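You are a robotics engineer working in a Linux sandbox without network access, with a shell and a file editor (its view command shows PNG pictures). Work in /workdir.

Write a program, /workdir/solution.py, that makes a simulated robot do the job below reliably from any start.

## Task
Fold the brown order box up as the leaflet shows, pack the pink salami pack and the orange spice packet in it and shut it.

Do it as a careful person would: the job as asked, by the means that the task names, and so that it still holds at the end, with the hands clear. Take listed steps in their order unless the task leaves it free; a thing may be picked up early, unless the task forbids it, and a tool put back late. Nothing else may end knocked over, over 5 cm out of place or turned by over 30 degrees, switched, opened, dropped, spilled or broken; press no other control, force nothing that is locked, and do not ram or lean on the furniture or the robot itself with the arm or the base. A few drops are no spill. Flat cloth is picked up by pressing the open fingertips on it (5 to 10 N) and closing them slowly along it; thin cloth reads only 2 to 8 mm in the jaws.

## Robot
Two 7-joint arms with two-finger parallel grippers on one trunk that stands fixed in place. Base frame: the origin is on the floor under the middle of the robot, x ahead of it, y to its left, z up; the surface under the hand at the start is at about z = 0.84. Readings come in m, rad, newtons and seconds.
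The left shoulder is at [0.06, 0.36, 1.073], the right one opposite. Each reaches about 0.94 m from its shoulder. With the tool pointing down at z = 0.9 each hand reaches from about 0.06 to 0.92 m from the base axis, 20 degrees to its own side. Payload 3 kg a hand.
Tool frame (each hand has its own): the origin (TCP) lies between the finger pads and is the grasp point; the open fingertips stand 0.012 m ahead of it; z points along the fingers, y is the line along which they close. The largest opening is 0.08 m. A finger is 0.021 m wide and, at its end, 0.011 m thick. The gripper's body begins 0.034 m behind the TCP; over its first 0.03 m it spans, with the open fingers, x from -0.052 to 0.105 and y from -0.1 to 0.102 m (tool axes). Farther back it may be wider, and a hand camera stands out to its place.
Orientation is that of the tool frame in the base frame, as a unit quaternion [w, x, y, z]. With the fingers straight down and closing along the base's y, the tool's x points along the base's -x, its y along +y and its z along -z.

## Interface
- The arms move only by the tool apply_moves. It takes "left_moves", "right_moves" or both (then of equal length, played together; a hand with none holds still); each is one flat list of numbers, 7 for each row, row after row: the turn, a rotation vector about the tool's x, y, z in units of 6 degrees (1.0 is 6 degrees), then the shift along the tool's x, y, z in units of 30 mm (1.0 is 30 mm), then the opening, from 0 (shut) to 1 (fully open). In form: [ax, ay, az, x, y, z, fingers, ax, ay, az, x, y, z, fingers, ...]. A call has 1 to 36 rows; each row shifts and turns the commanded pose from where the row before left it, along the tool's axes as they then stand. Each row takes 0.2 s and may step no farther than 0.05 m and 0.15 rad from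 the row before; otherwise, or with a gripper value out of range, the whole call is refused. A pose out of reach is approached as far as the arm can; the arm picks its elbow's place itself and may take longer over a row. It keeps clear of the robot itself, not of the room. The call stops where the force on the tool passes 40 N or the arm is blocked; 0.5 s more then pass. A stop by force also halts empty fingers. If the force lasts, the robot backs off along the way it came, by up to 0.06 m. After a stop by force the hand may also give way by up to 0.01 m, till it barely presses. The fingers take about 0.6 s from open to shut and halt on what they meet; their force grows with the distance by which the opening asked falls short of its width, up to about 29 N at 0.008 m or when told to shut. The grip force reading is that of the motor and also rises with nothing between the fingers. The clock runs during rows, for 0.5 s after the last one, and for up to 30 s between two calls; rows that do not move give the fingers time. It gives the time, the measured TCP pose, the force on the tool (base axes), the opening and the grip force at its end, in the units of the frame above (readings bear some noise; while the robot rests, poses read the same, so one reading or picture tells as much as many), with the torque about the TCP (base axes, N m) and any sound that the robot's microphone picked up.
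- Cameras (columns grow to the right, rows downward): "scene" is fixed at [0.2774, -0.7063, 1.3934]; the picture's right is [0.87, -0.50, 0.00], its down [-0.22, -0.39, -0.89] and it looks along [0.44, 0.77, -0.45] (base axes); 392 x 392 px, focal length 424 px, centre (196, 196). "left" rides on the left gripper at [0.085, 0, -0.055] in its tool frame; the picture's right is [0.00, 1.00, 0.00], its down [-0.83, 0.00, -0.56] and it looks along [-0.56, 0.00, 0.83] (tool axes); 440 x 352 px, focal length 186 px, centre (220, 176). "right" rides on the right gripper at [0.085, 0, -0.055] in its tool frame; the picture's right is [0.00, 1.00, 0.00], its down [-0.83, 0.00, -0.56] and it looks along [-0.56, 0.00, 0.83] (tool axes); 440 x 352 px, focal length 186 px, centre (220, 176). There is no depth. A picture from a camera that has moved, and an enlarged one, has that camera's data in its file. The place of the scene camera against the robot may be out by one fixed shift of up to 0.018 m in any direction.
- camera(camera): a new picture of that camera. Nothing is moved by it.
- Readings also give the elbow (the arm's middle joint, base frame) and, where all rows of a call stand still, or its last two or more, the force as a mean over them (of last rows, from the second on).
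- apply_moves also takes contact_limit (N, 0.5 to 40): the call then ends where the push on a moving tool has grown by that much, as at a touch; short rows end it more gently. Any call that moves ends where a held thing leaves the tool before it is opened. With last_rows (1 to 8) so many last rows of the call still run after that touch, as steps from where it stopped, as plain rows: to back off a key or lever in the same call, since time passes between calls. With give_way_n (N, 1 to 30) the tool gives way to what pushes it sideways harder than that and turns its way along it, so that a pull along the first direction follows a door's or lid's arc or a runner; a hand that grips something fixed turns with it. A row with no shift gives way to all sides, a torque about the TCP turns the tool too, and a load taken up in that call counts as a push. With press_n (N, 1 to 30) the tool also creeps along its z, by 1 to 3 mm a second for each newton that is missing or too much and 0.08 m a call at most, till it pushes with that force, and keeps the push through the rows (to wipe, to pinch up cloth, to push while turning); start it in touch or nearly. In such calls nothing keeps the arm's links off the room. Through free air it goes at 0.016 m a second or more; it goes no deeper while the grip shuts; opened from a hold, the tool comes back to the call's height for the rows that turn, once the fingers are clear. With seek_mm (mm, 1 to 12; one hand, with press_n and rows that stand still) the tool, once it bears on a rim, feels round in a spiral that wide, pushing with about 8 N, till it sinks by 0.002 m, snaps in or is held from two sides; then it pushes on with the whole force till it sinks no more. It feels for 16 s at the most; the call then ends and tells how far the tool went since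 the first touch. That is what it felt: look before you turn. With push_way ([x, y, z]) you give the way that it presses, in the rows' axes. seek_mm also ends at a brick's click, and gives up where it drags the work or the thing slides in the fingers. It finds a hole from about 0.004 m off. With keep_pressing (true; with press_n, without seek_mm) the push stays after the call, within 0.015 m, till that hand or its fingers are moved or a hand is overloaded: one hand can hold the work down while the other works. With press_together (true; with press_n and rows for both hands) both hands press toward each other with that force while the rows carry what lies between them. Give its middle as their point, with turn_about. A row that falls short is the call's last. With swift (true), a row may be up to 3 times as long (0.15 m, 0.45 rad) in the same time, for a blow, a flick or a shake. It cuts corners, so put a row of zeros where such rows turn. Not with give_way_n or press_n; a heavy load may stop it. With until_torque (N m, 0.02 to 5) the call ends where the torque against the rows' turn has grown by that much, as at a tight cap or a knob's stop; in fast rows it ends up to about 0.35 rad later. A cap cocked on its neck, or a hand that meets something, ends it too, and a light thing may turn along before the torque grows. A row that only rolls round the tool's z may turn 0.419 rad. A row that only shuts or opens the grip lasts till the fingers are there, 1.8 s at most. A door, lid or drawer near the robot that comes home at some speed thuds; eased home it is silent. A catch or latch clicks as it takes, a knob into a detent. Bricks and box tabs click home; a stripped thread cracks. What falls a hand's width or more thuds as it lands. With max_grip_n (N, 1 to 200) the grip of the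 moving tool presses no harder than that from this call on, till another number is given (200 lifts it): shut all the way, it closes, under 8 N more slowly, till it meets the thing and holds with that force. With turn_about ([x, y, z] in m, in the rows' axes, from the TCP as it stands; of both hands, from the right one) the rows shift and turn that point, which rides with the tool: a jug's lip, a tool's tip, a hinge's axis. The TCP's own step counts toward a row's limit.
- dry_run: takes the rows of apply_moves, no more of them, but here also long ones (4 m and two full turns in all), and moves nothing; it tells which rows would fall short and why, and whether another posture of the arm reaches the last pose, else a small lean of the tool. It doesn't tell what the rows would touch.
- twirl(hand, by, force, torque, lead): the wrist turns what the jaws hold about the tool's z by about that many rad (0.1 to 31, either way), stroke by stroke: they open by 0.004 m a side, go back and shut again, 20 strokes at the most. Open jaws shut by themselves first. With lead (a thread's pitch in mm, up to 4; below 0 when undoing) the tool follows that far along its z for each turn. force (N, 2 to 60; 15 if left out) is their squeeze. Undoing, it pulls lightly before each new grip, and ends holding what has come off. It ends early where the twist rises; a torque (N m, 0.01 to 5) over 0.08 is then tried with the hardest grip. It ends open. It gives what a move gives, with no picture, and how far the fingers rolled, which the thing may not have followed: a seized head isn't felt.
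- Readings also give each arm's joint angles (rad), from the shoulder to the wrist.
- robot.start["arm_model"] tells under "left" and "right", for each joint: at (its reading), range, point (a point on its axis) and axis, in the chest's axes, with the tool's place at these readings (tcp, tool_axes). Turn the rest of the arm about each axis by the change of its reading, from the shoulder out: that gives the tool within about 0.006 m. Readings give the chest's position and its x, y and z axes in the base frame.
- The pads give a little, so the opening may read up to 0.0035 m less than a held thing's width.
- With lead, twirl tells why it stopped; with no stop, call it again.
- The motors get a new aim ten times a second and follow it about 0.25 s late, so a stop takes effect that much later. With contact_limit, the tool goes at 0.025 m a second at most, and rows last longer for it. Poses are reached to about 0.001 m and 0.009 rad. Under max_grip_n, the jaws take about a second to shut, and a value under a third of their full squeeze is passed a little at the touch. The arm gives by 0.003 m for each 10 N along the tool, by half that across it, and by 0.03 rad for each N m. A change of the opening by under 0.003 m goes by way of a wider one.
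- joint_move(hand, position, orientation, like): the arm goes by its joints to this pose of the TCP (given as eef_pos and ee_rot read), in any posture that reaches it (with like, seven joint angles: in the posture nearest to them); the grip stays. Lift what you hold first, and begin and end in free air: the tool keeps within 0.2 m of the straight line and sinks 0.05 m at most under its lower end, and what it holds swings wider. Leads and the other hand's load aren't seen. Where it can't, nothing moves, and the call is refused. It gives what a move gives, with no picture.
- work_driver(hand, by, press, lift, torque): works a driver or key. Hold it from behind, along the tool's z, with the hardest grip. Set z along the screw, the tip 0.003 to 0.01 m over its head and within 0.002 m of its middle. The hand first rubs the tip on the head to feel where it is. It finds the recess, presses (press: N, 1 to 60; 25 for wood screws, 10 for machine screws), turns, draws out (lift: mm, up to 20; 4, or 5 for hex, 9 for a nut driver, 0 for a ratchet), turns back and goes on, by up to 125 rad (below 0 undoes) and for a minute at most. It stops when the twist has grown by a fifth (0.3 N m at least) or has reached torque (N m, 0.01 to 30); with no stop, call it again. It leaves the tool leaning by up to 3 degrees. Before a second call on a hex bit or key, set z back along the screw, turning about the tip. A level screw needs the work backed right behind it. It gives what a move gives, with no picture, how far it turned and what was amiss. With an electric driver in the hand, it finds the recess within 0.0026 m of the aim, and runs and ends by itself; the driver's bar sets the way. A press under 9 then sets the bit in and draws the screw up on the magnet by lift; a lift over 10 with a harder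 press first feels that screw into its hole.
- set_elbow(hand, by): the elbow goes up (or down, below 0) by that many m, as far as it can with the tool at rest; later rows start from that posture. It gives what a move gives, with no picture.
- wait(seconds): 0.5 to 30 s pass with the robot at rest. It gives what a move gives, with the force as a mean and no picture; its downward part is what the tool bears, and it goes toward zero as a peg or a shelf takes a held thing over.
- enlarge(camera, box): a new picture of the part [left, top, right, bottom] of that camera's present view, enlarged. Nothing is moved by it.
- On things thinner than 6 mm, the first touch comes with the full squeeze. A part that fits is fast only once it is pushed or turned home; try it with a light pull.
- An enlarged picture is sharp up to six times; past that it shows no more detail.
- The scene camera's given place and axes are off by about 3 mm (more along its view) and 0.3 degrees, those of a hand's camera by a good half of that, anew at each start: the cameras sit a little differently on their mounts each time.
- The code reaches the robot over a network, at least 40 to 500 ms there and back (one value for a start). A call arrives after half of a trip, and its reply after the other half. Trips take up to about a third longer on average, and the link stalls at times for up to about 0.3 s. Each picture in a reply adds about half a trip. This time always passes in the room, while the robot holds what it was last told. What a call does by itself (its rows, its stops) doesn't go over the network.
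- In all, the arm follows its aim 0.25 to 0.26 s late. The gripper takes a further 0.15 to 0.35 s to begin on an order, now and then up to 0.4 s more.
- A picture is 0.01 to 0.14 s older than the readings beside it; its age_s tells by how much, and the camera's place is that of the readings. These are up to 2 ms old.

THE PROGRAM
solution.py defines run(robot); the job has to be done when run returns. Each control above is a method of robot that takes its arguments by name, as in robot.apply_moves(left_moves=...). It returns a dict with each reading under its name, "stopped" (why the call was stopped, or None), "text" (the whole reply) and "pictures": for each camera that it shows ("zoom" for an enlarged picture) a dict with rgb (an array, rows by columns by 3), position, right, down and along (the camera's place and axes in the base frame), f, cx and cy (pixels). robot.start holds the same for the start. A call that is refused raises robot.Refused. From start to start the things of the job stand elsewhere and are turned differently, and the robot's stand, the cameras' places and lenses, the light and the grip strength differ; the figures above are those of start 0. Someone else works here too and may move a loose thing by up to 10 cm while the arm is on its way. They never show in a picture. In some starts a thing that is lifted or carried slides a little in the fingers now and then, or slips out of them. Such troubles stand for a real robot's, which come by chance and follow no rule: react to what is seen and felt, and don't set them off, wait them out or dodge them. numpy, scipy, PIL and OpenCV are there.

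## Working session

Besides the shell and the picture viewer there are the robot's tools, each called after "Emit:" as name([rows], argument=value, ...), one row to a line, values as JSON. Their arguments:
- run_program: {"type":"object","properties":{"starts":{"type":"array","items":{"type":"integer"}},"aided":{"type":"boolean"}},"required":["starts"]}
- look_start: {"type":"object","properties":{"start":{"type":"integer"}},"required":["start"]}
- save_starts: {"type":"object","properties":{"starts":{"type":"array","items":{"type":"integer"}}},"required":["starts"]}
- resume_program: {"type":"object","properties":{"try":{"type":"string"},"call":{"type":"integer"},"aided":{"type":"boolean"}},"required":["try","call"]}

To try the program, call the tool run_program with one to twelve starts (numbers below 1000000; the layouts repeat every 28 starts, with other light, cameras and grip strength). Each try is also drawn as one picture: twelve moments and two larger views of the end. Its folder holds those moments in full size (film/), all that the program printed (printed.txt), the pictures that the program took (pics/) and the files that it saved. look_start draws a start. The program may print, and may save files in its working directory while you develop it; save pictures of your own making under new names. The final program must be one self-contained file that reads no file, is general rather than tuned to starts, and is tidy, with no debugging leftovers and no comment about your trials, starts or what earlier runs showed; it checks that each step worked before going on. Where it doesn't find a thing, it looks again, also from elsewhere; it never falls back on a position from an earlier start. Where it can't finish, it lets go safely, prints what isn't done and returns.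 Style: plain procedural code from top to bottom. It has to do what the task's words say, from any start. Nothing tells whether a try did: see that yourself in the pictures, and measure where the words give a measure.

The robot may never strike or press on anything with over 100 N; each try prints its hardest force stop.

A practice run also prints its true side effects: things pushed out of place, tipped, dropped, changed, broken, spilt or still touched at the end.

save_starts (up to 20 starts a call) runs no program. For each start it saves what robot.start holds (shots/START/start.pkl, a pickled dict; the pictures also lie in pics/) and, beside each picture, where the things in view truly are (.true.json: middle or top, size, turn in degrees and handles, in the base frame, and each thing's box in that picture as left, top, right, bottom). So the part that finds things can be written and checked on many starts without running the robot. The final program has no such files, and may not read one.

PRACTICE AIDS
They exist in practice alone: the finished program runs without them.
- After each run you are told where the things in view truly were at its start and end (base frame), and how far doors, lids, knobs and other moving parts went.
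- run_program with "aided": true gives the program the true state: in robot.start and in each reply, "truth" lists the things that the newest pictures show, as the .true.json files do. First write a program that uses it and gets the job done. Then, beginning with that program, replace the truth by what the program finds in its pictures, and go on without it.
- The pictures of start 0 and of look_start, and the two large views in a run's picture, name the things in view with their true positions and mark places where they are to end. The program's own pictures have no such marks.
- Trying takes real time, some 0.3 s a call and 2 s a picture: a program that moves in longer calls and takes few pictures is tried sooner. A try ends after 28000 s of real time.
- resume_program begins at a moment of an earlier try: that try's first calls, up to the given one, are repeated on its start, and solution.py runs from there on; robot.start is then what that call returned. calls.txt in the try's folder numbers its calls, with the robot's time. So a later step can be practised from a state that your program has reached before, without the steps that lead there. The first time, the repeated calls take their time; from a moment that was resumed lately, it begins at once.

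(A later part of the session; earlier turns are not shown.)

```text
truly, at the start (base frame, m): brown order box middle [0.712, 0.223, 0.841], turned -69.0 degrees; pink salami pack middle [0.665, -0.262, 0.853], turned -9.0 degrees; brown order box inside top [0.716, 0.225, 0.843], turned -69.0 degrees; orange spice packet middle [0.689, -0.184, 0.852], turned -18.0 degrees; brown order box left front ear middle [0.604, 0.294, 0.841], turned to -0.0 degrees (shut 90.0, open 0.0); brown order box front wall middle [0.641, 0.196, 0.841], turned to 0.0 degrees (shut 90.0, open 0.0); brown order box left outer wall middle [0.669, 0.334, 0.841], turned to -0.0 degrees (shut 90.0, open 0.0); brown order box left wall top middle [0.657, 0.366, 0.841], turned to -0.0 degrees (shut 90.0, open 0.0); brown order box left inner wall middle [0.645, 0.397, 0.841], turned to -0.0 degrees (shut 90.0, open 0.0); small steel tray middle [0.674, -0.223, 0.846], turned -13.0 degrees; brown order box right front ear middle [0.68, 0.098, 0.841], turned to -0.0 degrees (shut 90.0, open 0.0); brown order box left back ear middle [0.744, 0.349, 0.841], turned to 0.0 degrees (shut 90.0, open 0.0); brown order box back wall middle [0.784, 0.251, 0.841], turned to -0.0 degrees (shut 90.0, open 0.0); brown order box right outer wall middle [0.755, 0.113, 0.841], turned to -0.0 degrees (shut 90.0, open 0.0)
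truly, at the end (base frame, m): brown order box middle [0.621, 0.135, 0.841], turned -90.0 degrees; brown order box left wall top middle [0.621, 0.221, 0.902], turned to 91.8 degrees (shut 90.0, open 0.0); brown order box right wall top middle [0.621, 0.05, 0.902], turned to 90.7 degrees (shut 90.0, open 0.0); brown order box left outer wall middle [0.621, 0.224, 0.872], turned to 89.5 degrees (shut 90.0, open 0.0); brown order box right outer wall middle [0.621, 0.047, 0.872], turned to 89.5 degrees (shut 90.0, open 0.0); brown order box left inner wall middle [0.621, 0.217, 0.873], turned to 87.5 degrees (shut 90.0, open 0.0); brown order box right inner wall middle [0.621, 0.054, 0.873], turned to 88.6 degrees (shut 90.0, open 0.0); brown order box lid middle [0.623, 0.135, 0.9], turned to 93.2 degrees (shut 90.0, open 0.0); brown order box back wall middle [0.667, 0.135, 0.872], turned to 89.6 degrees (shut 90.0, open 0.0); brown order box front wall middle [0.575, 0.135, 0.872], turned to 90.9 degrees (shut 90.0, open 0.0); small steel tray middle [0.674, -0.223, 0.846], turned -13.0 degrees; order box leaflet middle [0.911, -0.205, 0.973], turned -87.0 degrees
truly, parts that move: brown order box left front ear turns from 90 (shut) to 0 (open) degrees: -0 at the start, -31 to 159 on the way, 89.4 at the end; brown order box front wall turns from 90 (shut) to 0 (open) degrees: 0 at the start, 0 to 150.6 on the way, 90.9 at the end; brown order box left outer wall turns from 90 (shut) to 0 (open) degrees: -0 at the start, -1.4 to 90.4 on the way, 89.5 at the end; brown order box left wall top turns from 90 (shut) to 0 (open) degrees: -0 at the start, -0.1 to 94.4 on the way, 91.8 at the end; brown order box left inner wall turns from 90 (shut) to 0 (open) degrees: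 -0 at the start, -0 to 109.3 on the way, 87.5 at the end; brown order box right front ear turns from 90 (shut) to 0 (open) degrees: -0 at the start, -31 to 168.4 on the way, 89.3 at the end; brown order box left back ear turns from 90 (shut) to 0 (open) degrees: 0 at the start, -2.7 to 161.7 on the way, 89.4 at the end; brown order box back wall turns from 90 (shut) to 0 (open) degrees: -0 at the start, -0 to 137.8 on the way, 89.6 at the end
pack_spice: the right hand was stopped: stopped in row 6 (right hand): the held thing left the tool; the commanded pose is now the measured one
pack_spice: the fingers did not get down beside the spice packet
The box is folded, packed and shut.

start 68: the program ran to its end; ended at 817 s after 409 calls; force stops 0; side effects: none; picture: runs/079_start68/film.png
truly, at the start (base frame, m): brown order box middle [0.65, 0.339, 0.841], turned -83.0 degrees; pink salami pack middle [0.689, -0.166, 0.853], turned 79.0 degrees; brown order box inside top [0.654, 0.339, 0.843], turned -83.0 degrees; orange spice packet middle [0.611, -0.14, 0.852], turned 70.0 degrees; small steel tray middle [0.65, -0.156, 0.846], turned 75.0 degrees; brown order box front wall middle [0.574, 0.329, 0.841], turned to 0.0 degrees (shut 90.0, open 0.0); brown order box right front ear middle [0.588, 0.225, 0.841], turned to -0.0 degrees (shut 90.0, open 0.0); brown order box left front ear middle [0.563, 0.434, 0.841], turned to -0.0 degrees (shut 90.0, open 0.0); order box leaflet middle [0.877, -0.115, 0.973], turned -90.0 degrees; brown order box right outer wall middle [0.665, 0.22, 0.841], turned to -0.0 degrees (shut 90.0, open 0.0); brown order box left outer wall middle [0.636, 0.457, 0.841], turned to -0.0 degrees (shut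 90.0, open 0.0); brown order box right wall top middle [0.669, 0.187, 0.841], turned to -0.0 degrees (shut 90.0, open 0.0); brown order box left wall top middle [0.632, 0.49, 0.841], turned to -0.0 degrees (shut 90.0, open 0.0); brown order box back wall middle [0.727, 0.348, 0.841], turned to -0.0 degrees (shut 90.0, open 0.0); brown order box right inner wall middle [0.673, 0.154, 0.841], turned to -0.0 degrees (shut 90.0, open 0.0); brown order box left inner wall middle [0.628, 0.523, 0.841], turned to -0.0 degrees (shut 90.0, open 0.0)
truly, at the end (base frame, m): brown order box middle [0.582, 0.191, 0.841], turned -88.0 degrees; brown order box left wall top middle [0.579, 0.276, 0.903], turned to 90.4 degrees (shut 90.0, open 0.0); brown order box right wall top middle [0.585, 0.106, 0.903], turned to 89.4 degrees (shut 90.0, open 0.0); brown order box left outer wall middle [0.579, 0.279, 0.872], turned to 89.5 degrees (shut 90.0, open 0.0); brown order box left inner wall middle [0.579, 0.272, 0.873], turned to 88.9 degrees (shut 90.0, open 0.0); brown order box right outer wall middle [0.585, 0.102, 0.872], turned to 89.5 degrees (shut 90.0, open 0.0); brown order box right inner wall middle [0.585, 0.109, 0.873], turned to 89.9 degrees (shut 90.0, open 0.0); brown order box lid middle [0.584, 0.191, 0.9], turned to 93.4 degrees (shut 90.0, open 0.0); brown order box back wall middle [0.629, 0.192, 0.872], turned to 89.5 degrees (shut 90.0, open 0.0); brown order box front wall middle [0.536, 0.189, 0.872], turned to 91.0 degrees (shut 90.0, open 0.0); small steel tray middle [0.65, -0.156, 0.846], turned 75.0 degrees; order box leaflet middle [0.877, -0.115, 0.973], turned -90.0 degrees
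truly, parts that move: brown order box front wall turns from 90 (shut) to 0 (open) degrees: 0 at the start, 0 to 150.5 on the way, 91 at the end; brown order box right front ear turns from 90 (shut) to 0 (open) degrees: -0 at the start, -30.7 to 168.7 on the way, 89.4 at the end; brown order box left front ear turns from 90 (shut) to 0 (open) degrees: -0 at the start, -30.7 to 165.8 on the way, 89.4 at the end; brown order box right outer wall turns from 90 (shut) to 0 (open) degrees: -0 at the start, -0.2 to 90.4 on the way, 89.5 at the end; brown order box left outer wall turns from 90 (shut) to 0 (open) degrees: -0 at the start, -1.4 to 90.4 on the way, 89.5 at the end; brown order box right wall top turns from 90 (shut) to 0 (open) degrees: -0 at the start, -0 to 95 on the way, 89.4 at the end; brown order box left wall top turns from 90 (shut) to 0 (open) degrees: -0 at the start, -0.5 to 93.8 on the way, 90.4 at the end; brown order box back wall turns from 90 (shut) to 0 (open) degrees: -0 at the start, -0 to 137.9 on the way, 89.5 at the end
The box is folded, packed and shut.

start 69: the program ran to its end; ended at 1057 s after 461 calls; force stops 0; side effects: none; picture: runs/079_start69/film.png
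truly, at the start (base frame, m): brown order box middle [0.748, 0.149, 0.841], turned 36.0 degrees; pink salami pack middle [0.669, -0.279, 0.853], turned 97.0 degrees; brown order box inside top [0.746, 0.152, 0.843], turned 36.0 degrees; orange spice packet middle [0.587, -0.279, 0.852], turned 88.0 degrees; brown order box tuck flap middle [0.617, 0.331, 0.841], turned to -0.0 degrees (shut 90.0, open 0.0); brown order box lid middle [0.659, 0.273, 0.841], turned to -0.0 degrees (shut 90.0, open 0.0); brown order box left lid wing middle [0.579, 0.214, 0.841], turned to 0.0 degrees (shut 90.0, open 0.0); brown order box back wall middle [0.703, 0.212, 0.841], turned to -0.0 degrees (shut 90.0, open 0.0); brown order box right lid wing middle [0.739, 0.33, 0.841], turned to 0.0 degrees (shut 90.0, open 0.0); small steel tray middle [0.629, -0.282, 0.846], turned 93.0 degrees; brown order box left back ear middle [0.619, 0.149, 0.841], turned to 0.0 degrees (shut 90.0, open 0.0); brown order box right back ear middle [0.789, 0.272, 0.841], turned to 0.0 degrees (shut 90.0, open 0.0); order box leaflet middle [0.875, -0.199, 0.973], turned -90.0 degrees; brown order box left outer wall middle [0.651, 0.079, 0.841], turned to -0.0 degrees (shut 90.0, open 0.0); brown order box left wall top middle [0.624, 0.06, 0.841], turned to -0.0 degrees (shut 90.0, open 0.0); brown order box right outer wall middle [0.845, 0.219, 0.841], turned to -0.0 degrees (shut 90.0, open 0.0)
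truly, at the end (base frame, m): brown order box middle [0.582, 0.187, 0.841], turned -90.0 degrees; brown order box left wall top middle [0.583, 0.272, 0.902], turned to 91.6 degrees (shut 90.0, open 0.0); brown order box right wall top middle [0.581, 0.102, 0.902], turned to 90.6 degrees (shut 90.0, open 0.0); brown order box left outer wall middle [0.583, 0.275, 0.872], turned to 89.5 degrees (shut 90.0, open 0.0); brown order box left lid wing middle [0.587, 0.263, 0.878], turned to 92.3 degrees (shut 90.0, open 0.0); brown order box right outer wall middle [0.581, 0.098, 0.872], turned to 89.5 degrees (shut 90.0, open 0.0); brown order box left inner wall middle [0.583, 0.268, 0.873], turned to 87.8 degrees (shut 90.0, open 0.0); brown order box right inner wall middle [0.581, 0.105, 0.873], turned to 88.8 degrees (shut 90.0, open 0.0); brown order box lid middle [0.584, 0.187, 0.9], turned to 93.6 degrees (shut 90.0, open 0.0); brown order box back wall middle [0.629, 0.186, 0.872], turned to 89.3 degrees (shut 90.0, open 0.0); brown order box front wall middle [0.536, 0.187, 0.872], turned to 91.2 degrees (shut 90.0, open 0.0); small steel tray middle [0.629, -0.282, 0.846], turned 93.0 degrees; order box leaflet middle [0.875, -0.199, 0.973], turned -90.0 degrees
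truly, parts that move: brown order box tuck flap turns from 90 (shut) to 0 (open) degrees: -0 at the start, -6.1 to 116.8 on the way, 85.9 at the end; brown order box lid turns from 90 (shut) to 0 (open) degrees: -0 at the start, -95 to 93.6 on the way, 93.6 at the end; brown order box left lid wing turns from 90 (shut) to 0 (open) degrees: 0 at the start, -0.2 to 172 on the way, 92.3 at the end; brown order box back wall turns from 90 (shut) to 0 (open) degrees: -0 at the start, -0 to 137.8 on the way, 89.3 at the end; brown order box right lid wing turns from 90 (shut) to 0 (open) degrees: 0 at the start, -0.7 to 172 on the way, 91.5 at the end; brown order box left back ear turns from 90 (shut) to 0 (open) degrees: 0 at the start, -2.7 to 164.9 on the way, 89.4 at the end; brown order box right back ear turns from 90 (shut) to 0 (open) degrees: 0 at the start, -1.1 to 158.8 on the way, 89.4 at the end; brown order box left outer wall turns from 90 (shut) to 0 (open) degrees: -0 at the start, -1.4 to 90.4 on the way, 89.5 at the end
The box is folded, packed and shut.
```

```bash
cd /workdir; for d in runs/079_*; do echo "== $d"; grep -h '!!\|leant' $d/log.txt | cut -c1-220 | head -12; done
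```

```text
== runs/079_start169
 204 click_home:1157 R 83,-10,23.1 F-1,-0,9 w9.7 q0.7,1.0,0.6,1.2,-0.7,1.0,1.4 |  !! ['heard: click']
 290 squeeze_side:1142 L -85,-12,27.5 F-1,1,0 w8.7 q0.9,-0.4,-1.6,2.6,-0.7,0.6,-0.1 |  !! ['stopped in row 3 (right hand): the force on the tool passed its limit at 40 N (the readings are from after the stop); the comman
 294 click_home:1154 L -85,-12,26.1 F-3,-3,10 w9.4 q0.9,-0.4,-1.6,2.6,-0.7,0.6,-0.1 |  !! ['heard: click']
== runs/079_start197
 8 feel_counter_top:656 L -30,2,3.1 F1,-3,9 w3.1 q0.1,-0.1,-1.3,2.8,-0.2,0.4,-1.0 |  !! ['stopped in row 4 (left hand): the force on the tool passed its limit at 40 N (the readings are from after the stop); the commanded
 211 click_home:1157 R 85,-11,24.1 F-0,0,9 w9.4 q0.7,1.0,0.6,1.2,-0.7,1.1,1.5 |  !! ['heard: click']
 298 click_home:1154 L -86,-11,25.0 F4,-1,10 w9.4 q0.9,-0.3,-1.6,2.7,-0.7,0.6,-0.1 |  !! ['heard: click']
== runs/079_start225
 206 click_home:1157 R 83,-11,23.6 F2,-0,10 w9.6 q0.7,1.0,0.6,1.2,-0.7,1.1,1.4 |  !! ['heard: click']
 295 click_home:1154 L -86,-12,24.8 F-2,-0,7 w9.5 q1.0,-0.3,-1.6,2.7,-0.6,0.6,-0.1 |  !! ['heard: click']
== runs/079_start56
 215 click_home:1157 R 86,-12,23.7 F-1,-0,9 w9.5 q0.3,0.6,0.5,1.8,-0.7,0.7,1.2 |  !! ['heard: click']
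 283 click_home:1157 L -85,-12,20.7 F-1,-0,9 w9.5 q0.3,0.2,-0.1,2.4,0.0,0.5,0.2 |  !! ['heard: click']
== runs/079_start58
 179 click_home:1157 R 84,-11,22.8 F0,-1,10 w9.6 q0.6,0.6,0.2,1.8,-0.4,0.7,1.0 |  !! ['heard: click']
 245 click_home:1157 L -86,-11,17.6 F1,-0,8 w9.3 q0.3,0.3,-0.2,2.3,0.1,0.6,0.1 |  !! ['heard: click']
== runs/079_start59
 215 click_home:1157 R 84,-11,23.6 F2,0,9 w9.6 q0.4,0.6,0.4,1.8,-0.6,0.7,1.1 |  !! ['heard: click']
 280 click_home:1154 L -85,-12,24.0 F-1,-1,7 w9.3 q0.4,0.2,-0.2,2.4,0.1,0.6,0.2 |  !! ['heard: click']
== runs/079_start60
 196 click_home:1157 R 85,-11,23.1 F4,-0,9 w9.8 q0.6,0.6,0.2,1.8,-0.4,0.7,1.0 |  !! ['heard: click']
 263 click_home:1157 L -84,-11,20.4 F1,-1,9 w9.5 q0.3,0.3,-0.1,2.3,0.1,0.6,0.1 |  !! ['heard: click']
 403 sink_tuck:1565 L -21,-9,76.1 F-1,-3,3 w62.0 q-0.1,0.2,0.4,2.3,0.2,0.5,-1.5 |  !! ['stopped in row 1 (left hand): the held thing left the tool; the commanded pose is now the measured one']
== runs/079_start61
 198 click_home:1157 R 85,-12,23.0 F-3,0,9 w9.4 q0.5,0.6,0.2,1.8,-0.4,0.7,1.0 |  !! ['heard: click']
 264 click_home:1157 L -85,-10,18.3 F2,-0,8 w9.3 q0.3,0.3,-0.1,2.3,0.1,0.6,0.1 |  !! ['heard: click']
== runs/079_start63
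 204 click_home:1157 R 84,-11,23.6 F-2,-0,10 w9.4 q0.2,0.7,0.6,1.7,-0.7,0.8,1.1 |  !! ['heard: click']
 271 click_home:1154 L -86,-12,26.6 F-2,-1,8 w9.3 q0.3,0.3,-0.1,2.2,0.0,0.6,0.2 |  !! ['heard: click']
== runs/079_start66
 201 click_home:1157 R 85,-10,23.6 F2,-2,9 w9.6 q0.7,0.6,-0.0,1.8,-0.2,0.6,0.8 |  !! ['heard: click']
 268 click_home:1154 L -85,-11,24.8 F1,-2,7 w9.4 q-0.3,0.4,0.5,2.2,-0.3,0.7,0.5 |  !! ['heard: click']
 370 pack:1462 R 313,63,96.6 F-0,-1,-1 w0.0 q-0.1,0.5,0.4,1.8,-0.1,0.8,-2.5 |  !! ['stopped in row 6 (right hand): the held thing left the tool; the commanded pose is now the measured one']
== runs/079_start68
 191 click_home:1157 R 85,-11,23.7 F2,-1,9 w9.4 q0.5,0.6,0.2,1.8,-0.4,0.7,1.0 |  !! ['heard: click']
 257 click_home:1157 L -86,-11,23.0 F-3,-1,10 w9.4 q0.3,0.2,-0.2,2.4,0.1,0.6,0.1 |  !! ['heard: click']
== runs/079_start69
 238 click_home:1157 R 84,-11,25.0 F-2,1,10 w9.8 q0.6,0.6,0.2,1.8,-0.4,0.7,1.0 |  !! ['heard: click']
 307 click_home:1157 L -84,-9,21.8 F-7,-0,10 w9.7 q0.4,0.3,-0.2,2.3,0.1,0.6,0.1 |  !! ['heard: click']
 447 sink_tuck:1565 L -21,-8,74.5 F-0,1,2 w61.4 q-0.1,0.1,0.3,2.4,0.2,0.5,-1.5 |  !! ['stopped in row 1 (left hand): the held thing left the tool; the commanded pose is now the measured one']
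```

View /workdir/runs/079_start66/film.png

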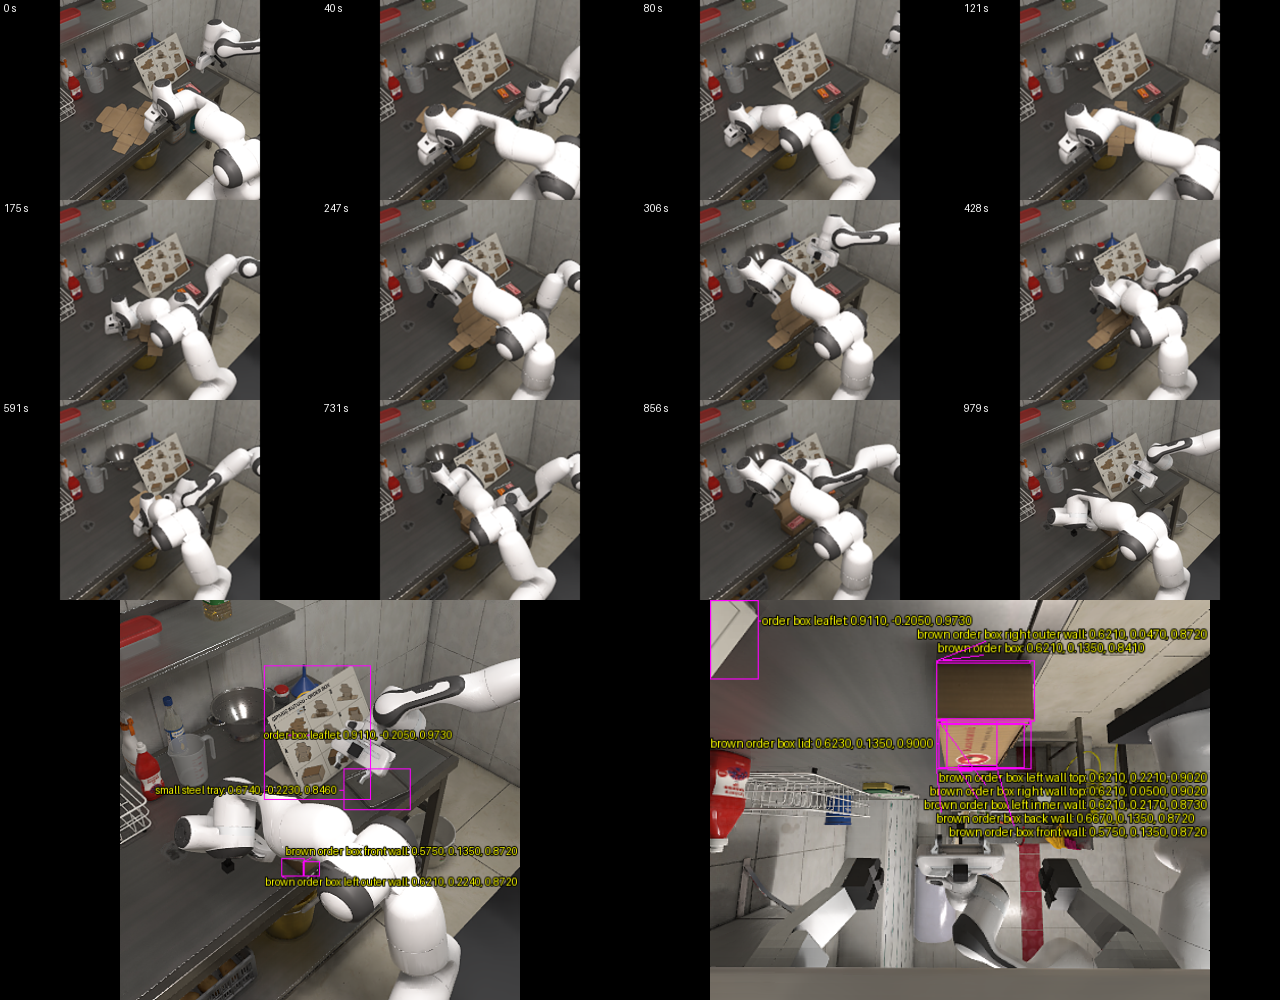

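View /workdir/runs/079_start169/film.png

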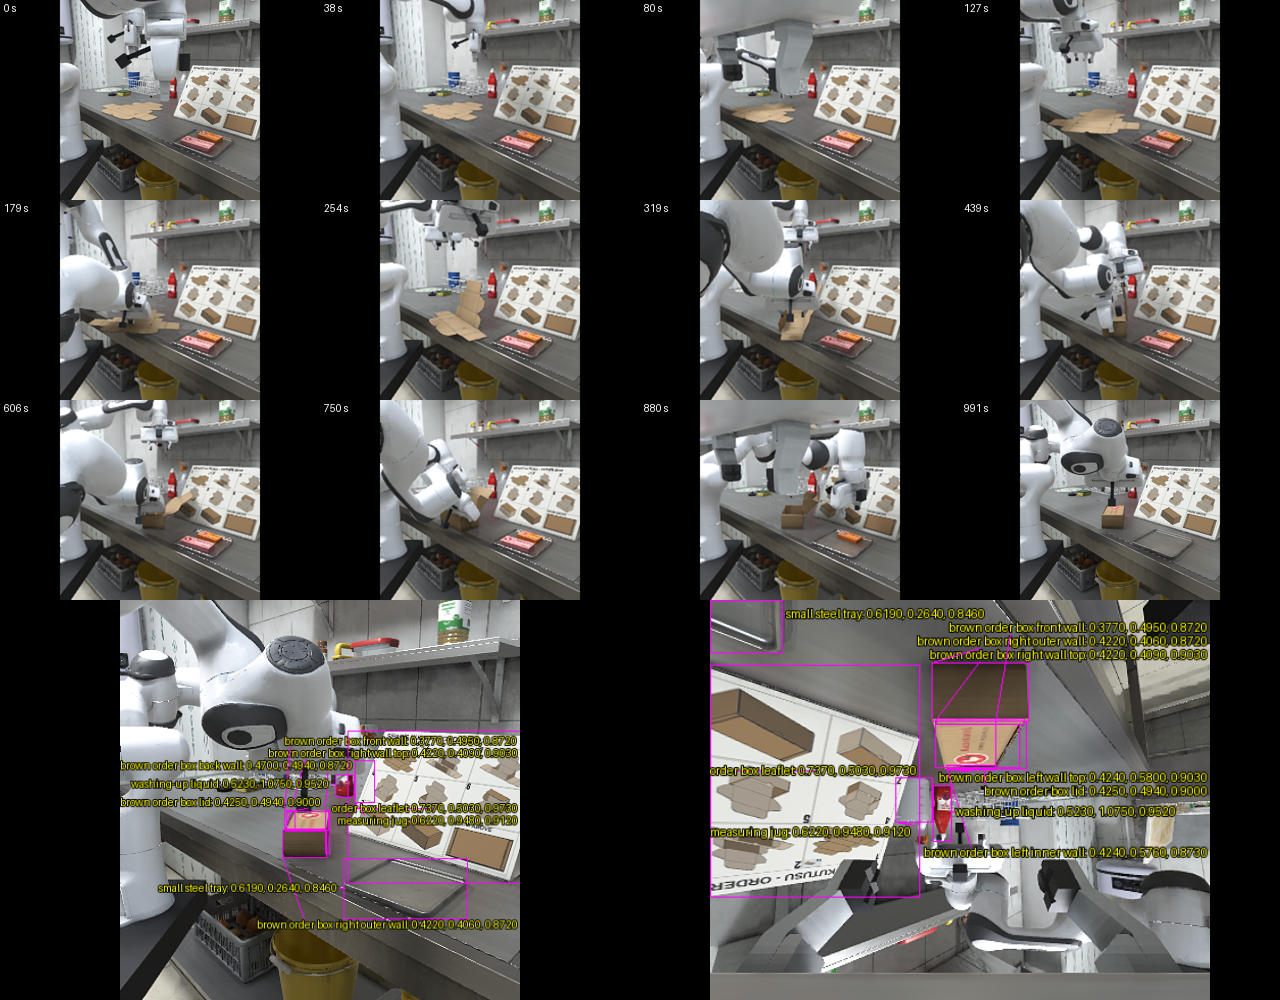

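```bash
cd /workdir; awk '$1>=360 && $1<=425' runs/079_start66/log.txt | cut -c1-170 | head -90; grep -n "pack_spice" runs/079_start66/log.txt | head
```

```text
 361 go_near:578 R 309,70,243.8 F-1,0,-1 w80.0 q0.3,0.5,0.0,1.3,-0.0,1.5,-0.1 | 
 363 pick_up:1431 R 312,63,108.5 F1,-0,1 w80.0 q-0.1,0.4,0.4,1.8,-0.1,0.9,-2.5 | 
 365 go_near:578 R 308,72,239.1 F0,1,1 w80.0 q0.2,0.5,0.1,1.3,-0.0,1.5,-0.0 | 
 367 pick_up:1438 R 313,62,30.2 F-0,-1,-0 w59.8 q-0.1,0.6,0.4,1.8,-0.2,0.7,-2.5 | 
 368 pick_up:1439 R 312,63,10.5 F0,0,1 w59.8 q-0.1,0.6,0.3,1.8,-0.2,0.7,-2.5 | 
 369 pick_up:1441 R 312,63,10.5 F-0,0,-0 w45.5 q-0.1,0.6,0.3,1.8,-0.2,0.7,-2.5 | 
 370 pack:1462 R 313,63,96.6 F-0,-1,-1 w0.0 q-0.1,0.5,0.4,1.8,-0.1,0.8,-2.5 |  !! ['stopped in row 6 (right hand): the held thing left the tool; the commanded pose is now
 371 ease_off:543 L -178,20,348.2 F-0,0,0 w80.0 q-0.2,0.0,0.2,1.7,0.4,1.4,-1.7 | 
 372 let_go:1599 L -178,20,348.2 F-0,0,-0 w80.0 q-0.2,0.0,0.2,1.7,0.4,1.4,-1.7 | 
 373 let_go:1603 L -196,22,394.7 F-1,0,-1 w80.0 q-0.3,0.1,0.2,1.6,0.4,1.5,-1.6 | 
 374 ease_off:543 R 313,63,96.6 F-0,-0,0 w0.0 q-0.1,0.5,0.4,1.8,-0.1,0.8,-2.5 | 
 375 let_go:1599 R 313,63,96.6 F0,0,-0 w16.1 q-0.1,0.5,0.4,1.8,-0.1,0.8,-2.5 | 
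 376 let_go:1603 R 317,62,208.3 F-0,-1,-0 w16.1 q-0.1,0.3,0.4,1.7,-0.1,1.1,-2.5 | 
 377 go_near:578 L -176,19,346.9 F1,-1,0 w80.0 q-0.2,0.0,0.2,1.7,0.4,1.4,-1.7 | 
 379 go_near:578 R 178,20,347.0 F1,-1,0 w79.6 q0.0,0.2,0.4,1.5,0.3,1.3,-1.2 | 
 381 go_near:578 R 32,-69,241.6 F-1,1,0 w79.6 q0.5,0.6,0.4,1.2,-0.4,1.6,-0.7 | 
 383 go_near:578 R 312,71,240.7 F0,-1,0 w79.6 q0.2,0.5,0.1,1.3,-0.1,1.5,-0.0 | 
 385 pick_up:1431 R 310,64,108.5 F0,-0,1 w79.6 q-0.2,0.5,0.5,1.8,-0.2,0.9,-2.4 | 
 387 go_near:578 R 311,71,240.3 F-0,0,-0 w79.6 q0.2,0.5,0.1,1.3,-0.1,1.5,-0.0 | 
 389 pick_up:1438 R 312,63,32.5 F-1,1,-0 w59.7 q-0.1,0.6,0.4,1.8,-0.2,0.7,-2.3 | 
 390 pick_up:1439 R 312,63,24.8 F-1,-1,2 w59.7 q-0.1,0.6,0.4,1.8,-0.3,0.7,-2.3 | 
 391 ease_off:543 L -175,18,346.8 F-0,-0,-0 w80.0 q-0.2,0.0,0.2,1.7,0.4,1.4,-1.7 | 
 392 let_go:1599 L -175,18,346.8 F0,-0,-0 w80.0 q-0.2,0.0,0.2,1.7,0.4,1.4,-1.7 | 
 393 let_go:1603 L -196,18,394.3 F1,1,0 w80.0 q-0.3,0.1,0.2,1.6,0.4,1.5,-1.6 | 
 394 ease_off:543 R 312,63,25.0 F-0,0,0 w59.7 q-0.1,0.6,0.4,1.8,-0.3,0.7,-2.3 | 
 395 let_go:1599 R 312,63,25.5 F0,0,1 w75.7 q-0.1,0.6,0.4,1.8,-0.2,0.7,-2.3 | 
 396 let_go:1603 R 314,62,207.5 F-0,-0,1 w75.7 q-0.2,0.3,0.5,1.7,-0.1,1.1,-2.4 | 
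 397 go_near:578 L -176,21,346.9 F-1,0,0 w80.0 q-0.2,0.0,0.2,1.7,0.4,1.4,-1.7 | 
 399 go_near:578 R 176,21,348.8 F0,0,-1 w79.5 q-0.0,0.3,0.5,1.5,0.2,1.3,-1.2 | 
 401 go_near:578 R 35,-68,243.7 F1,0,0 w79.5 q0.5,0.6,0.5,1.2,-0.4,1.6,-0.7 | 
 403 go_near:578 R 310,67,237.6 F-0,-1,0 w79.5 q0.1,0.5,0.2,1.3,-0.1,1.5,-0.0 | 
 405 pick_up:1431 R 375,54,110.5 F0,0,0 w79.5 q-0.2,0.4,0.5,1.8,-0.3,1.0,-2.4 | 
 407 pick_up:1438 R 378,58,32.5 F-0,1,-1 w59.6 q-0.2,0.6,0.4,1.8,-0.4,0.9,-2.3 | 
 408 pick_up:1439 R 381,54,10.1 F-0,1,0 w59.6 q-0.2,0.6,0.4,1.8,-0.4,0.8,-2.3 | 
 409 pick_up:1441 R 381,54,10.3 F-0,-0,0 w45.6 q-0.2,0.6,0.4,1.8,-0.4,0.8,-2.3 | 
 410 pack:1462 R 381,52,93.1 F0,-0,-1 w45.6 q-0.2,0.5,0.5,1.8,-0.3,1.0,-2.4 | 
 411 go_near:578 L -177,20,348.7 F0,0,-0 w80.0 q-0.2,0.0,0.2,1.7,0.4,1.4,-1.6 | 
 413 pack:1467 R 1,-1,95.1 F-0,0,0 w45.6 q0.5,0.7,0.4,1.4,-0.4,1.0,-0.7 | 
 414 pack:1469 R 0,5,47.0 F-0,-0,-1 w45.6 q0.5,0.8,0.4,1.4,-0.4,0.9,-0.6 | 
 415 pack:1470 R 0,5,47.2 F-0,0,0 w51.4 q0.5,0.8,0.4,1.4,-0.4,0.9,-0.6 | 
 416 pack:1471 R 2,-3,104.4 F0,0,0 w51.4 q0.5,0.7,0.4,1.4,-0.4,1.0,-0.7 | 
 417 go_near:578 R 28,-70,242.3 F1,0,1 w79.5 q0.5,0.6,0.4,1.2,-0.4,1.6,-0.7 | 
 419 go_near:578 L -177,20,348.6 F-0,0,-1 w80.0 q-0.2,0.0,0.2,1.7,0.4,1.4,-1.7 | 
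 421 go_near:578 R 178,23,352.0 F-1,-1,-0 w79.5 q0.0,0.3,0.4,1.5,0.3,1.3,-1.2 | 
 423 hold_wall_top:1499 R 91,-4,83.3 F0,-1,-0 w55.6 q0.0,0.5,0.6,1.9,0.7,0.5,-1.7 | 
 424 hold_wall_top:1500 R 87,-6,67.7 F-0,-1,0 w55.6 q0.0,0.6,0.6,1.9,0.7,0.5,-1.7 | 
 425 bear_down:537 R 87,-5,64.8 F2,-4,25 w56.0 q0.0,0.6,0.6,1.9,0.7,0.5,-1.7 | 
357:== pack_spice call 360 t=773.4 real 1571s
365:PRINT pack_spice: the right hand was stopped: stopped in row 6 (right hand): the held thing left the tool; the commanded pose is now the measured one
381:PRINT pack_spice: the fingers did not get down beside the spice packet
```

```bash
cd /workdir; cat dev/p5_lid.py
```

```text
# ---------------------------------------------------------------- the lid's flaps

def lid_point(elevation, u, radius, inward=0):
    """A point of the lid's plane for a lid that rises at `elevation` from straight back."""
    return lid_hinge(state['back wall']) + rot_x(elevation) @ [u, radius, inward]


def fold_wing(robot, side):
    """Raise the lid by its wing, pinch the wing and turn it in, then smooth it down onto the lid."""
    def under(u, v, z, opening=80):
        return put([side * u, v, z], tool(90 - 90 * side, 45), opening, (0, -side * opening / 2, 12))

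    def pinched(elevation, angle, opening=0):
        axes = rot_x(elevation) @ rot_y(-side * angle)
        point = lid_point(elevation, side * 77, 53) + axes @ [side * 37, 0, 0]
        return put(point, axes @ rot_x(-90) @ tool(90 - 90 * side, 52), opening, (0, 0, 0))

    def smoothing(elevation, angle, distance, opening=56):
        point = lid_point(elevation, side * 77, 48) + rot_x(elevation) @ rot_y(-side * angle) @ [side * distance, 0, -1.5]
        return put(point, rot_y(side * 22) @ tool(-90 + side * 12, 15), opening, (0, -side * opening / 2, 12))

    low = lid_point(lid_elevation(), 0, 67) - 30 * UP
    high = lid_hinge(state['back wall']) + [0, 18, 44]
    move(robot, side, under(170, low[1], low[2] + 90), under(150, low[1], low[2] + 10), step=40)
    move(robot, side, under(112, *low[1:]), step=15)
    move(robot, side, *[under(112 - 8 * t, low[1] + (high[1] - low[1]) * t, low[2] + (high[2] - low[2]) * sin(90 * t), 80 - 48 * t)
                        for t in np.linspace(0, 1, 9)[1:]])
    move(robot, side, pinched(72, 0, 24), step=10)
    pinch(robot, side, 'wing')
    move(robot, side, *[pinched(np.interp(t, (0, 0.4, 1), (72, 48, 55)), 90 * t) for t in np.linspace(0, 1, 17)[1:]], swing=8)
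    grip(robot, side, 12)
    move(robot, side, smoothing(48, 90, 30, 24), smoothing(40, 105, 32), smoothing(28, 125, 36), step=6)
    move(robot, side, smoothing(15, 145, 40), smoothing(7, 163, 41), step=6, slack=40)
    move(robot, side, smoothing(12, 150, 38), smoothing(25, 120, 35), smoothing(32, 85, 35), step=4)
    move(robot, side, smoothing(35, 75, 40), smoothing(35, 80, 80))
    move(robot, side, shifted(side, [side * 80, -30, 80]))


def fold_tuck(robot):
    """Raise the lid, pinch the tuck and fold it in while the lid goes back again."""
    axes = tool(180, 20)

    def behind(elevation, radius, opening=80, gap=0):
        return put(lid_point(elevation, -30, radius) + [0, gap + 1.5, 0], axes, opening, (0, opening / 2, 0))

    def pinched(elevation, angle, opening=0):
        point = lid_point(elevation, -30, 89.7) + rot_x(elevation + angle) @ [0, 44, 0]
        return put(point, rot_x(elevation + angle - 90) @ axes, opening, (0, 0, 0))

    now = lid_elevation()
    move(robot, LEFT, behind(now + 22, 200), behind(now + 4, 172), behind(now - 6, 144, gap=10), step=40)
    move(robot, LEFT, *[behind(e, np.interp(e, (now, 80), (138, 132)), np.interp(e, (45, 80), (80, 24)))
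                        for e in np.linspace(now - 6, 78, 11)])
    move(robot, LEFT, pinched(78, 3, 24), step=10)
    pinch(robot, LEFT, 'tuck')
    move(robot, LEFT, *[pinched(78 - 73 * t, 3 + 107 * t) for t in np.linspace(0, 1, 16)[1:]])
    move(robot, LEFT, *[pinched(5 + 25 * t, 110 - 50 * t) for t in np.linspace(0, 1, 11)[1:]])
    grip(robot, LEFT, 30)
    move(robot, LEFT, backed_off(aim[LEFT], 50))


def check_wing(robot, side, hands):
    """From its own side, all that shows of a wing's angle is whether it is past about 50 degrees."""
    look(robot, hands, {('wing', side): 92})
    require(state['wing', side] > 45, f'the {NAME[side]} wing does not stay folded')
    state['wing', side] = 92
    done.add(('wing', side))


def prepare_right_wing(robot):
    take_side_wall(robot, LEFT, worker=RIGHT)
    look(robot, [RIGHT])
    if state['wing', RIGHT] < 45:
        fold_wing(robot, RIGHT)
    release(robot, LEFT, 24)
    check_wing(robot, RIGHT, BOTH)


def prepare_left_wing(robot):
    take_side_wall(robot, RIGHT)
    look(robot, [LEFT])
    if state['wing', LEFT] < 45:
        fold_wing(robot, LEFT)
    check_wing(robot, LEFT, [LEFT])


def prepare_tuck(robot):
    take_side_wall(robot, RIGHT)
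    if state['tuck'] < 35:
        fold_tuck(robot)
    release(robot, RIGHT, 24)
    look(robot, BOTH, {'tuck': 55})
    require(state['tuck'] > 35, 'the tuck does not stay folded')


# ---------------------------------------------------------------- packing

def grasp_pose(middle, direction, height, opening, offset=0j):
    """A hand across a packet, leaning so that the finger on the side of the tray's rim is the higher one."""
    axes = tool(direction)
    outward = (middle - rot_z(scene['bearing'])[:2, :2] @ scene['tray']) @ axes[:2, 1]
    place = np.array([*middle, scene['height'] + height]) + rot_z(direction) @ [offset.real, offset.imag, 0]
    return place, axes @ rot_x(np.clip(-outward / 4, -5, 5)), opening


def grasp_offset(name, found):
    """How far along and across a packet the hand must be from its middle for the fingers to miss the other one."""
    (length, width), (middle, direction) = PACKETS[name], found[name]
    offsets = np.array([along + across * 1j for along in np.linspace(-length / 2, length / 2, 23) for across in (-4, 0, 4)])
    fingers = [along + side * (width / 2 + 19) * 1j for along in (-11, 0, 11) for side in BOTH]
    fingers = complex(*middle) + unit(direction) * (offsets[:, None] + fingers)
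    room = np.full(len(offsets), 3.)
    for other in found.keys() - {name}:
        local = (fingers - complex(*found[other][0])) * unit(-found[other][1])
        gaps = np.maximum(abs(local.real) - PACKETS[other][0] / 2, abs(local.imag) - PACKETS[other][1] / 2)
        room = np.minimum(room, gaps.min(1))
    return offsets[np.argmax(room - 0.03 * abs(offsets.real) - 0.2 * abs(offsets.imag))]


def pick_up(robot, hand, name):
    """Grasp a packet; gives how far from its middle it is held."""
    width = PACKETS[name][1]
    found = search_packet(robot, hand, name)
    for _ in range(4):
        scene[name] = found[name][0]
        move(robot, hand, grasp_pose(*found[name], PACKET_TOP + 100, 80), step=40)
        closer = find_packets(take_view(robot, hand))
        found.update(closer if name in closer else search_packet(robot, hand, name))
        if np.linalg.norm(found[name][0] - scene[name]) < 10:
            break
    offset = grasp_offset(name, found)
    high, near, down = (grasp_pose(*found[name], PACKET_TOP + rise, width + 14, offset) for rise in (100, 22, 2))
    move(robot, hand, high, near, step=20)
    move(robot, hand, down, contact_limit=10)
    require(reading[hand]['place'][2] < down[0][2] + 5, f'the fingers did not get down beside the {name}')
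    grip(robot, hand, 0, max_grip_n=25)
    require(abs(reading[hand]['opening'] - width) < 7, f'the {NAME[hand]} hand did not get hold of the {name}')
    return offset.real


def lies_in_box(robot, hand, name, top):
    """Whether a packet is seen lying in the box, with its top that high."""
    view = take_view(robot, hand, view_pose(box_origin(), state['yaw'] + 90 - 90 * hand, 30, 330))
    patches = (to_box(unproject(view, pixels, top)) for pixels in blobs(view[name], 200))
    return any(np.all(np.abs(points[:, :2]) < [88, 52]) for points in patches)


def pack(robot, name, floor):
    """Lay a packet lengthwise into the box, on what lies `floor` above the counter there."""
    hand, width = LEFT if slanting() else RIGHT, PACKETS[name][1]
    if hand == LEFT:
        park(robot, RIGHT)
    if (name, 'lifted') in done and lies_in_box(robot, hand, name, floor + 18):
        return
    offset = hand * np.clip(pick_up(robot, hand, name), -42, 42)
    done.add((name, 'lifted'))
    move(robot, hand, backed_off(aim[hand], 0, 85), step=15)
    if hand == RIGHT:
        look(robot, [LEFT])
    middle = (state['front wall'] - state['back wall']) / 2 + 4
    axes = rot_x(7) @ tool(90 - 90 * hand)
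    move(robot, hand, put([190, -15, 95], axes), put([offset, middle - 8, 95], axes), step=20)
    require(reading[hand]['opening'] > width - 7, f'the {name} slipped out of the hand')
    move(robot, hand, put([offset, middle, 46], axes), step=8)
    grip(robot, hand, width + 6, max_grip_n=200)
    move(robot, hand, backed_off(aim[hand], 60), step=15)
    require(lies_in_box(robot, hand, name, floor + 18), f'the {name} does not lie in the box')


def place_for_packing(robot):
    """On a slanting counter, the right hand passes the box on to the left one, which is to pack and shut it."""
    if slanting():
        for hand in (RIGHT, LEFT):
            take_side_wall(robot, hand, worker=hand)
            release(robot, hand, 30)
            look(robot, BOTH)


def pack_salami(robot):
    pack(robot, 'salami pack', 3)


def pack_spice(robot):
    pack(robot, 'spice packet', 21)


# ---------------------------------------------------------------- shutting

def hold_wall_top(robot):
    """Hold the box down with the right fingertips, clear of the lid and of the other arm."""
    def fingers(u, z):
        return put([u, -6, z], tool(0, 40), 56, (3, 0, 12))

    move(robot, RIGHT, fingers(150, 130), fingers(90, 80), step=40)
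    move(robot, RIGHT, fingers(90, 66), step=10)
    bear_down(robot, RIGHT, 30)


def leave_wall_top(robot):
    ease_off(robot, RIGHT)
    move(robot, RIGHT, shifted(RIGHT, [0, 0, 12]), shifted(RIGHT, [70, 0, 90]))


def tuck_point(back_wall, elevation, angle, distance):
    """A point on the outer face of the tuck, at a distance from its crease."""
    return (lid_hinge(back_wall) + rot_x(elevation) @ [-30, 89.7, 0]
            + rot_x(elevation + angle) @ [0, distance, -CARD / 2])


def push_lid_over(robot):
    """Push the lid over with the far finger, which only ever slides outward on the tuck, since inward it would jam."""
    wall, now, tuck = min(state['back wall'], 85), lid_elevation(), state['tuck']

    def finger(elevation, gap=0, rise=0):
        point = tuck_point(wall, elevation, tuck + 6, np.interp(elevation - now, (0, 30, 110), (18, 26, 32)))
        return put(point + [0, gap, rise], tool(180, 10), 80, (9, 40, 12))

    gap = 14 + max(0, 36 * cos(now + tuck))
    move(robot, LEFT, finger(now, gap, 70), step=40)
    move(robot, LEFT, finger(now, gap), step=20)
    for first, last in ((now, (now + 125) / 2), ((now + 125) / 2, 125), (125, 162), (162, 105)):
        move(robot, LEFT, *[finger(elevation) for elevation in np.linspace(first, last, int(abs(last - first) / 4) + 2)])
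    move(robot, LEFT, finger(105, 0, 40))


def bring_lid_over(robot):
    """Fold the lid forward, far enough that it stays there."""
    look(robot, BOTH)
    if lid_elevation() < 105:
        hold_wall_top(robot)
        push_lid_over(robot)
        leave_wall_top(robot)
        look(robot, BOTH, {'lid': 38, 'tuck': 48})
    require(lid_elevation() > 105, 'the lid does not stay forward')


def guide_tuck_in(robot):
    """Bend the tuck under with the near finger, and lower it behind the front wall."""
    def finger(*stage, gap=0):
        point = tuck_point(*stage) + rot_x(stage[1] + stage[2]) @ [0, 0, -gap]
        return put(point, rot_x(6) @ tool(180, 10), 80, (9, -40, 12))

    wall, now, tuck = state['back wall'], lid_elevation(), state['tuck']
    move(robot, LEFT, backed_off(finger(wall, now, tuck, 38, gap=40), 30), finger(wall, now, tuck, 38, gap=12), step=30)
    move(robot, LEFT, finger(wall, (now + 136) / 2, 75, 37), finger(wall, 136, 92, 36), finger(83, 136, 100, 36),
         finger(81, 138, 106, 35), step=5)
    move(robot, LEFT, finger(81, 146, 106, 35), finger(81, 152, 104, 34), finger(82, 156, 102, 32), step=4)


def lid_press_pose(elevation, radius, opening=80):
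    """The far finger on the lid; once that is down, the near one stands before the front wall."""
    point = lid_hinge(82) + rot_x(elevation) @ [-30, radius, -CARD / 2]
    return put(point, rot_x(6) @ tool(180, 10), opening, (9, opening / 2, 12))


def sink_tuck(robot):
    """Draw the lid down with the far finger while the near one keeps the tuck behind the front wall."""
    start, end = aim[LEFT][0], lid_press_pose(160, 35, 62)
    for opening in (76.4, 72.8, 69.2, 65.6, 62):
        move(robot, LEFT, (end[0] + (start - end[0]) * (opening - 62) / 18, end[1], opening))
    move(robot, LEFT, *[lid_press_pose(160, 35, opening) for opening in (66, 71, 76, 80, 80, 80)])


def press_lid_down(robot):
    """Press the lid shut, and squeeze: that draws the back wall upright and pushes the front wall upright."""
    move(robot, LEFT, *[lid_press_pose(160 + 18 * t, 35 + 3 * t) for t in np.linspace(0, 1, 6)], step=6)
    push_till_felt(robot, LEFT, 12, -UP)
    place, axes, _ = shifted(LEFT, [0, 2, 0])
    push(robot, LEFT, 12, -UP, *[(place, axes, opening) for opening in (74, 68, 62, 56, 50, 50, 50, 50)])
    move(robot, LEFT, shifted(LEFT, [0, -2, 8]), step=3)
    move(robot, LEFT, shifted(LEFT, [0, -4, 60]))


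def shut_lid(robot):
    hold_wall_top(robot)
    if lid_elevation() < 143:
        guide_tuck_in(robot)
        sink_tuck(robot)
    else:
        move(robot, LEFT, backed_off(lid_press_pose(160, 35), 70), backed_off(lid_press_pose(160, 35), 20), step=40)
    press_lid_down(robot)
    leave_wall_top(robot)
    look(robot, BOTH, {'back wall': 88, 'lid': 92, 'tuck': 88}, height=110)
    require(lid_elevation() > 171, 'the lid does not stay shut')


# ---------------------------------------------------------------- the job

def let_go(robot):
    """Open both hands and take them clear, each to its own side; the one that holds the box down goes last."""
    for hand in sorted(BOTH, key=lambda hand: (hand in pressing, -reading[hand]['place'][2])):
        try:
            ease_off(robot, hand)
            grip(robot, hand, min(80, reading[hand]['opening'] + 16), max_grip_n=200)
            place, axes, opening = backed_off(aim[hand], 50)
            aside = 200 - hand * (state['y'] - place[1])
            clear = place + [0, -hand * aside if 0 < aside < 300 else 0, max(0, scene['height'] + 220 - place[2])]
            move(robot, hand, (place, axes, opening), (clear, axes, opening), step=20, slack=150)
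        except (Failed, robot.Refused) as trouble:
            print(f'while letting go: {trouble}')


def attempt(robot, step):
    """Do a step; where it fails, let go, look again and try anew."""
    for tries in range(3):
        try:
            if tries and step not in (survey, lay_blank_ready):
                look(robot, BOTH)
            step(robot)
            return True
        except (Failed, robot.Refused) as trouble:
            print(f'{step.__name__}: {trouble}')
            let_go(robot)
    return False


STEPS = [survey, lay_blank_ready, calibrate, raise_back_wall, fold_front_wall, build_right_side, open_lid_wide,
         build_left_side, prepare_right_wing, prepare_left_wing, prepare_tuck, place_for_packing, pack_salami,
         pack_spice, bring_lid_over, shut_lid]


def begin(robot):
    note(robot.start)
    scene.update(height=840., bearing=0.)
    state.update(dict.fromkeys(CREASES, 0), x=0., y=0., yaw=0., blur=0.)
    state.update({('mount', hand, k): 0. for hand in BOTH for k in range(6)})
    for hand in BOTH:
        aim[hand] = (reading[hand]['place'], reading[hand]['axes'], 80)


def run(robot):
    begin(robot)
    for number, step in enumerate(STEPS):
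        if not attempt(robot, step):
            print('Not done:', ', '.join(left.__name__.replace('_', ' ') for left in STEPS[number:]))
            return
    print('The box is folded, packed and shut.')
```

```bash
cd /workdir; ls runs/079_start66/pics | grep png | awk -F_ '$1>=360 && $1<=420' | tr '\n' ' '; ls runs/079_start66/pics | grep png | tail -30 | tr '\n' ' '; sed -n '360,412p' runs/079_start66/calls.txt | cut -c1-140
```

```text
363_left.png 378_left.png 392_left.png 394_right.png 396_right.png 398_right.png 404_left.png 411_right.png 413_right.png 415_right.png 417_right.png 363_left.png 378_left.png 392_left.png 394_right.png 396_right.png 398_right.png 404_left.png 411_right.png 413_right.png 415_right.png 417_right.png 429_left.png 432_right.png 434_right.png 436_right.png 438_right.png 440_right.png 450_left.png 452_right.png 455_right.png 457_right.png 459_right.png 465_left.png 471_right.png 473_left.png 475_right.png 490_left.png 492_right.png 514_left.png 516_right.png 360 773.6 s camera
361 776.4 s apply_moves
362 776.6 s camera
363 781.8 s apply_moves
364 782.1 s camera
365 786.6 s apply_moves
366 786.9 s camera
367 792.9 s apply_moves
368 794.4 s apply_moves
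369 796.5 s apply_moves
370 799.3 s apply_moves
371 800.3 s apply_moves
372 801.3 s apply_moves
373 802.9 s apply_moves
374 803.9 s apply_moves
375 805.2 s apply_moves
376 807.4 s apply_moves
377 808.6 s apply_moves
378 808.9 s camera
379 811.9 s apply_moves
380 812.2 s camera
381 816.5 s apply_moves
382 816.8 s camera
383 820.3 s apply_moves
384 820.6 s camera
385 826.3 s apply_moves
386 826.6 s camera
387 831.2 s apply_moves
388 831.4 s camera
389 837.2 s apply_moves
390 838.8 s apply_moves
391 839.8 s apply_moves
392 840.8 s apply_moves
393 842.4 s apply_moves
394 843.4 s apply_moves
395 844.6 s apply_moves
396 847.4 s apply_moves
397 848.6 s apply_moves
398 848.9 s camera
399 851.6 s apply_moves
400 851.9 s camera
401 855.4 s apply_moves
402 855.7 s camera
403 858.5 s apply_moves
404 858.8 s camera
405 863.7 s apply_moves
406 864.0 s camera
407 866.0 s apply_moves
408 867.6 s apply_moves
409 869.5 s apply_moves
410 871.5 s apply_moves
411 872.6 s apply_moves
412 872.8 s camera
```

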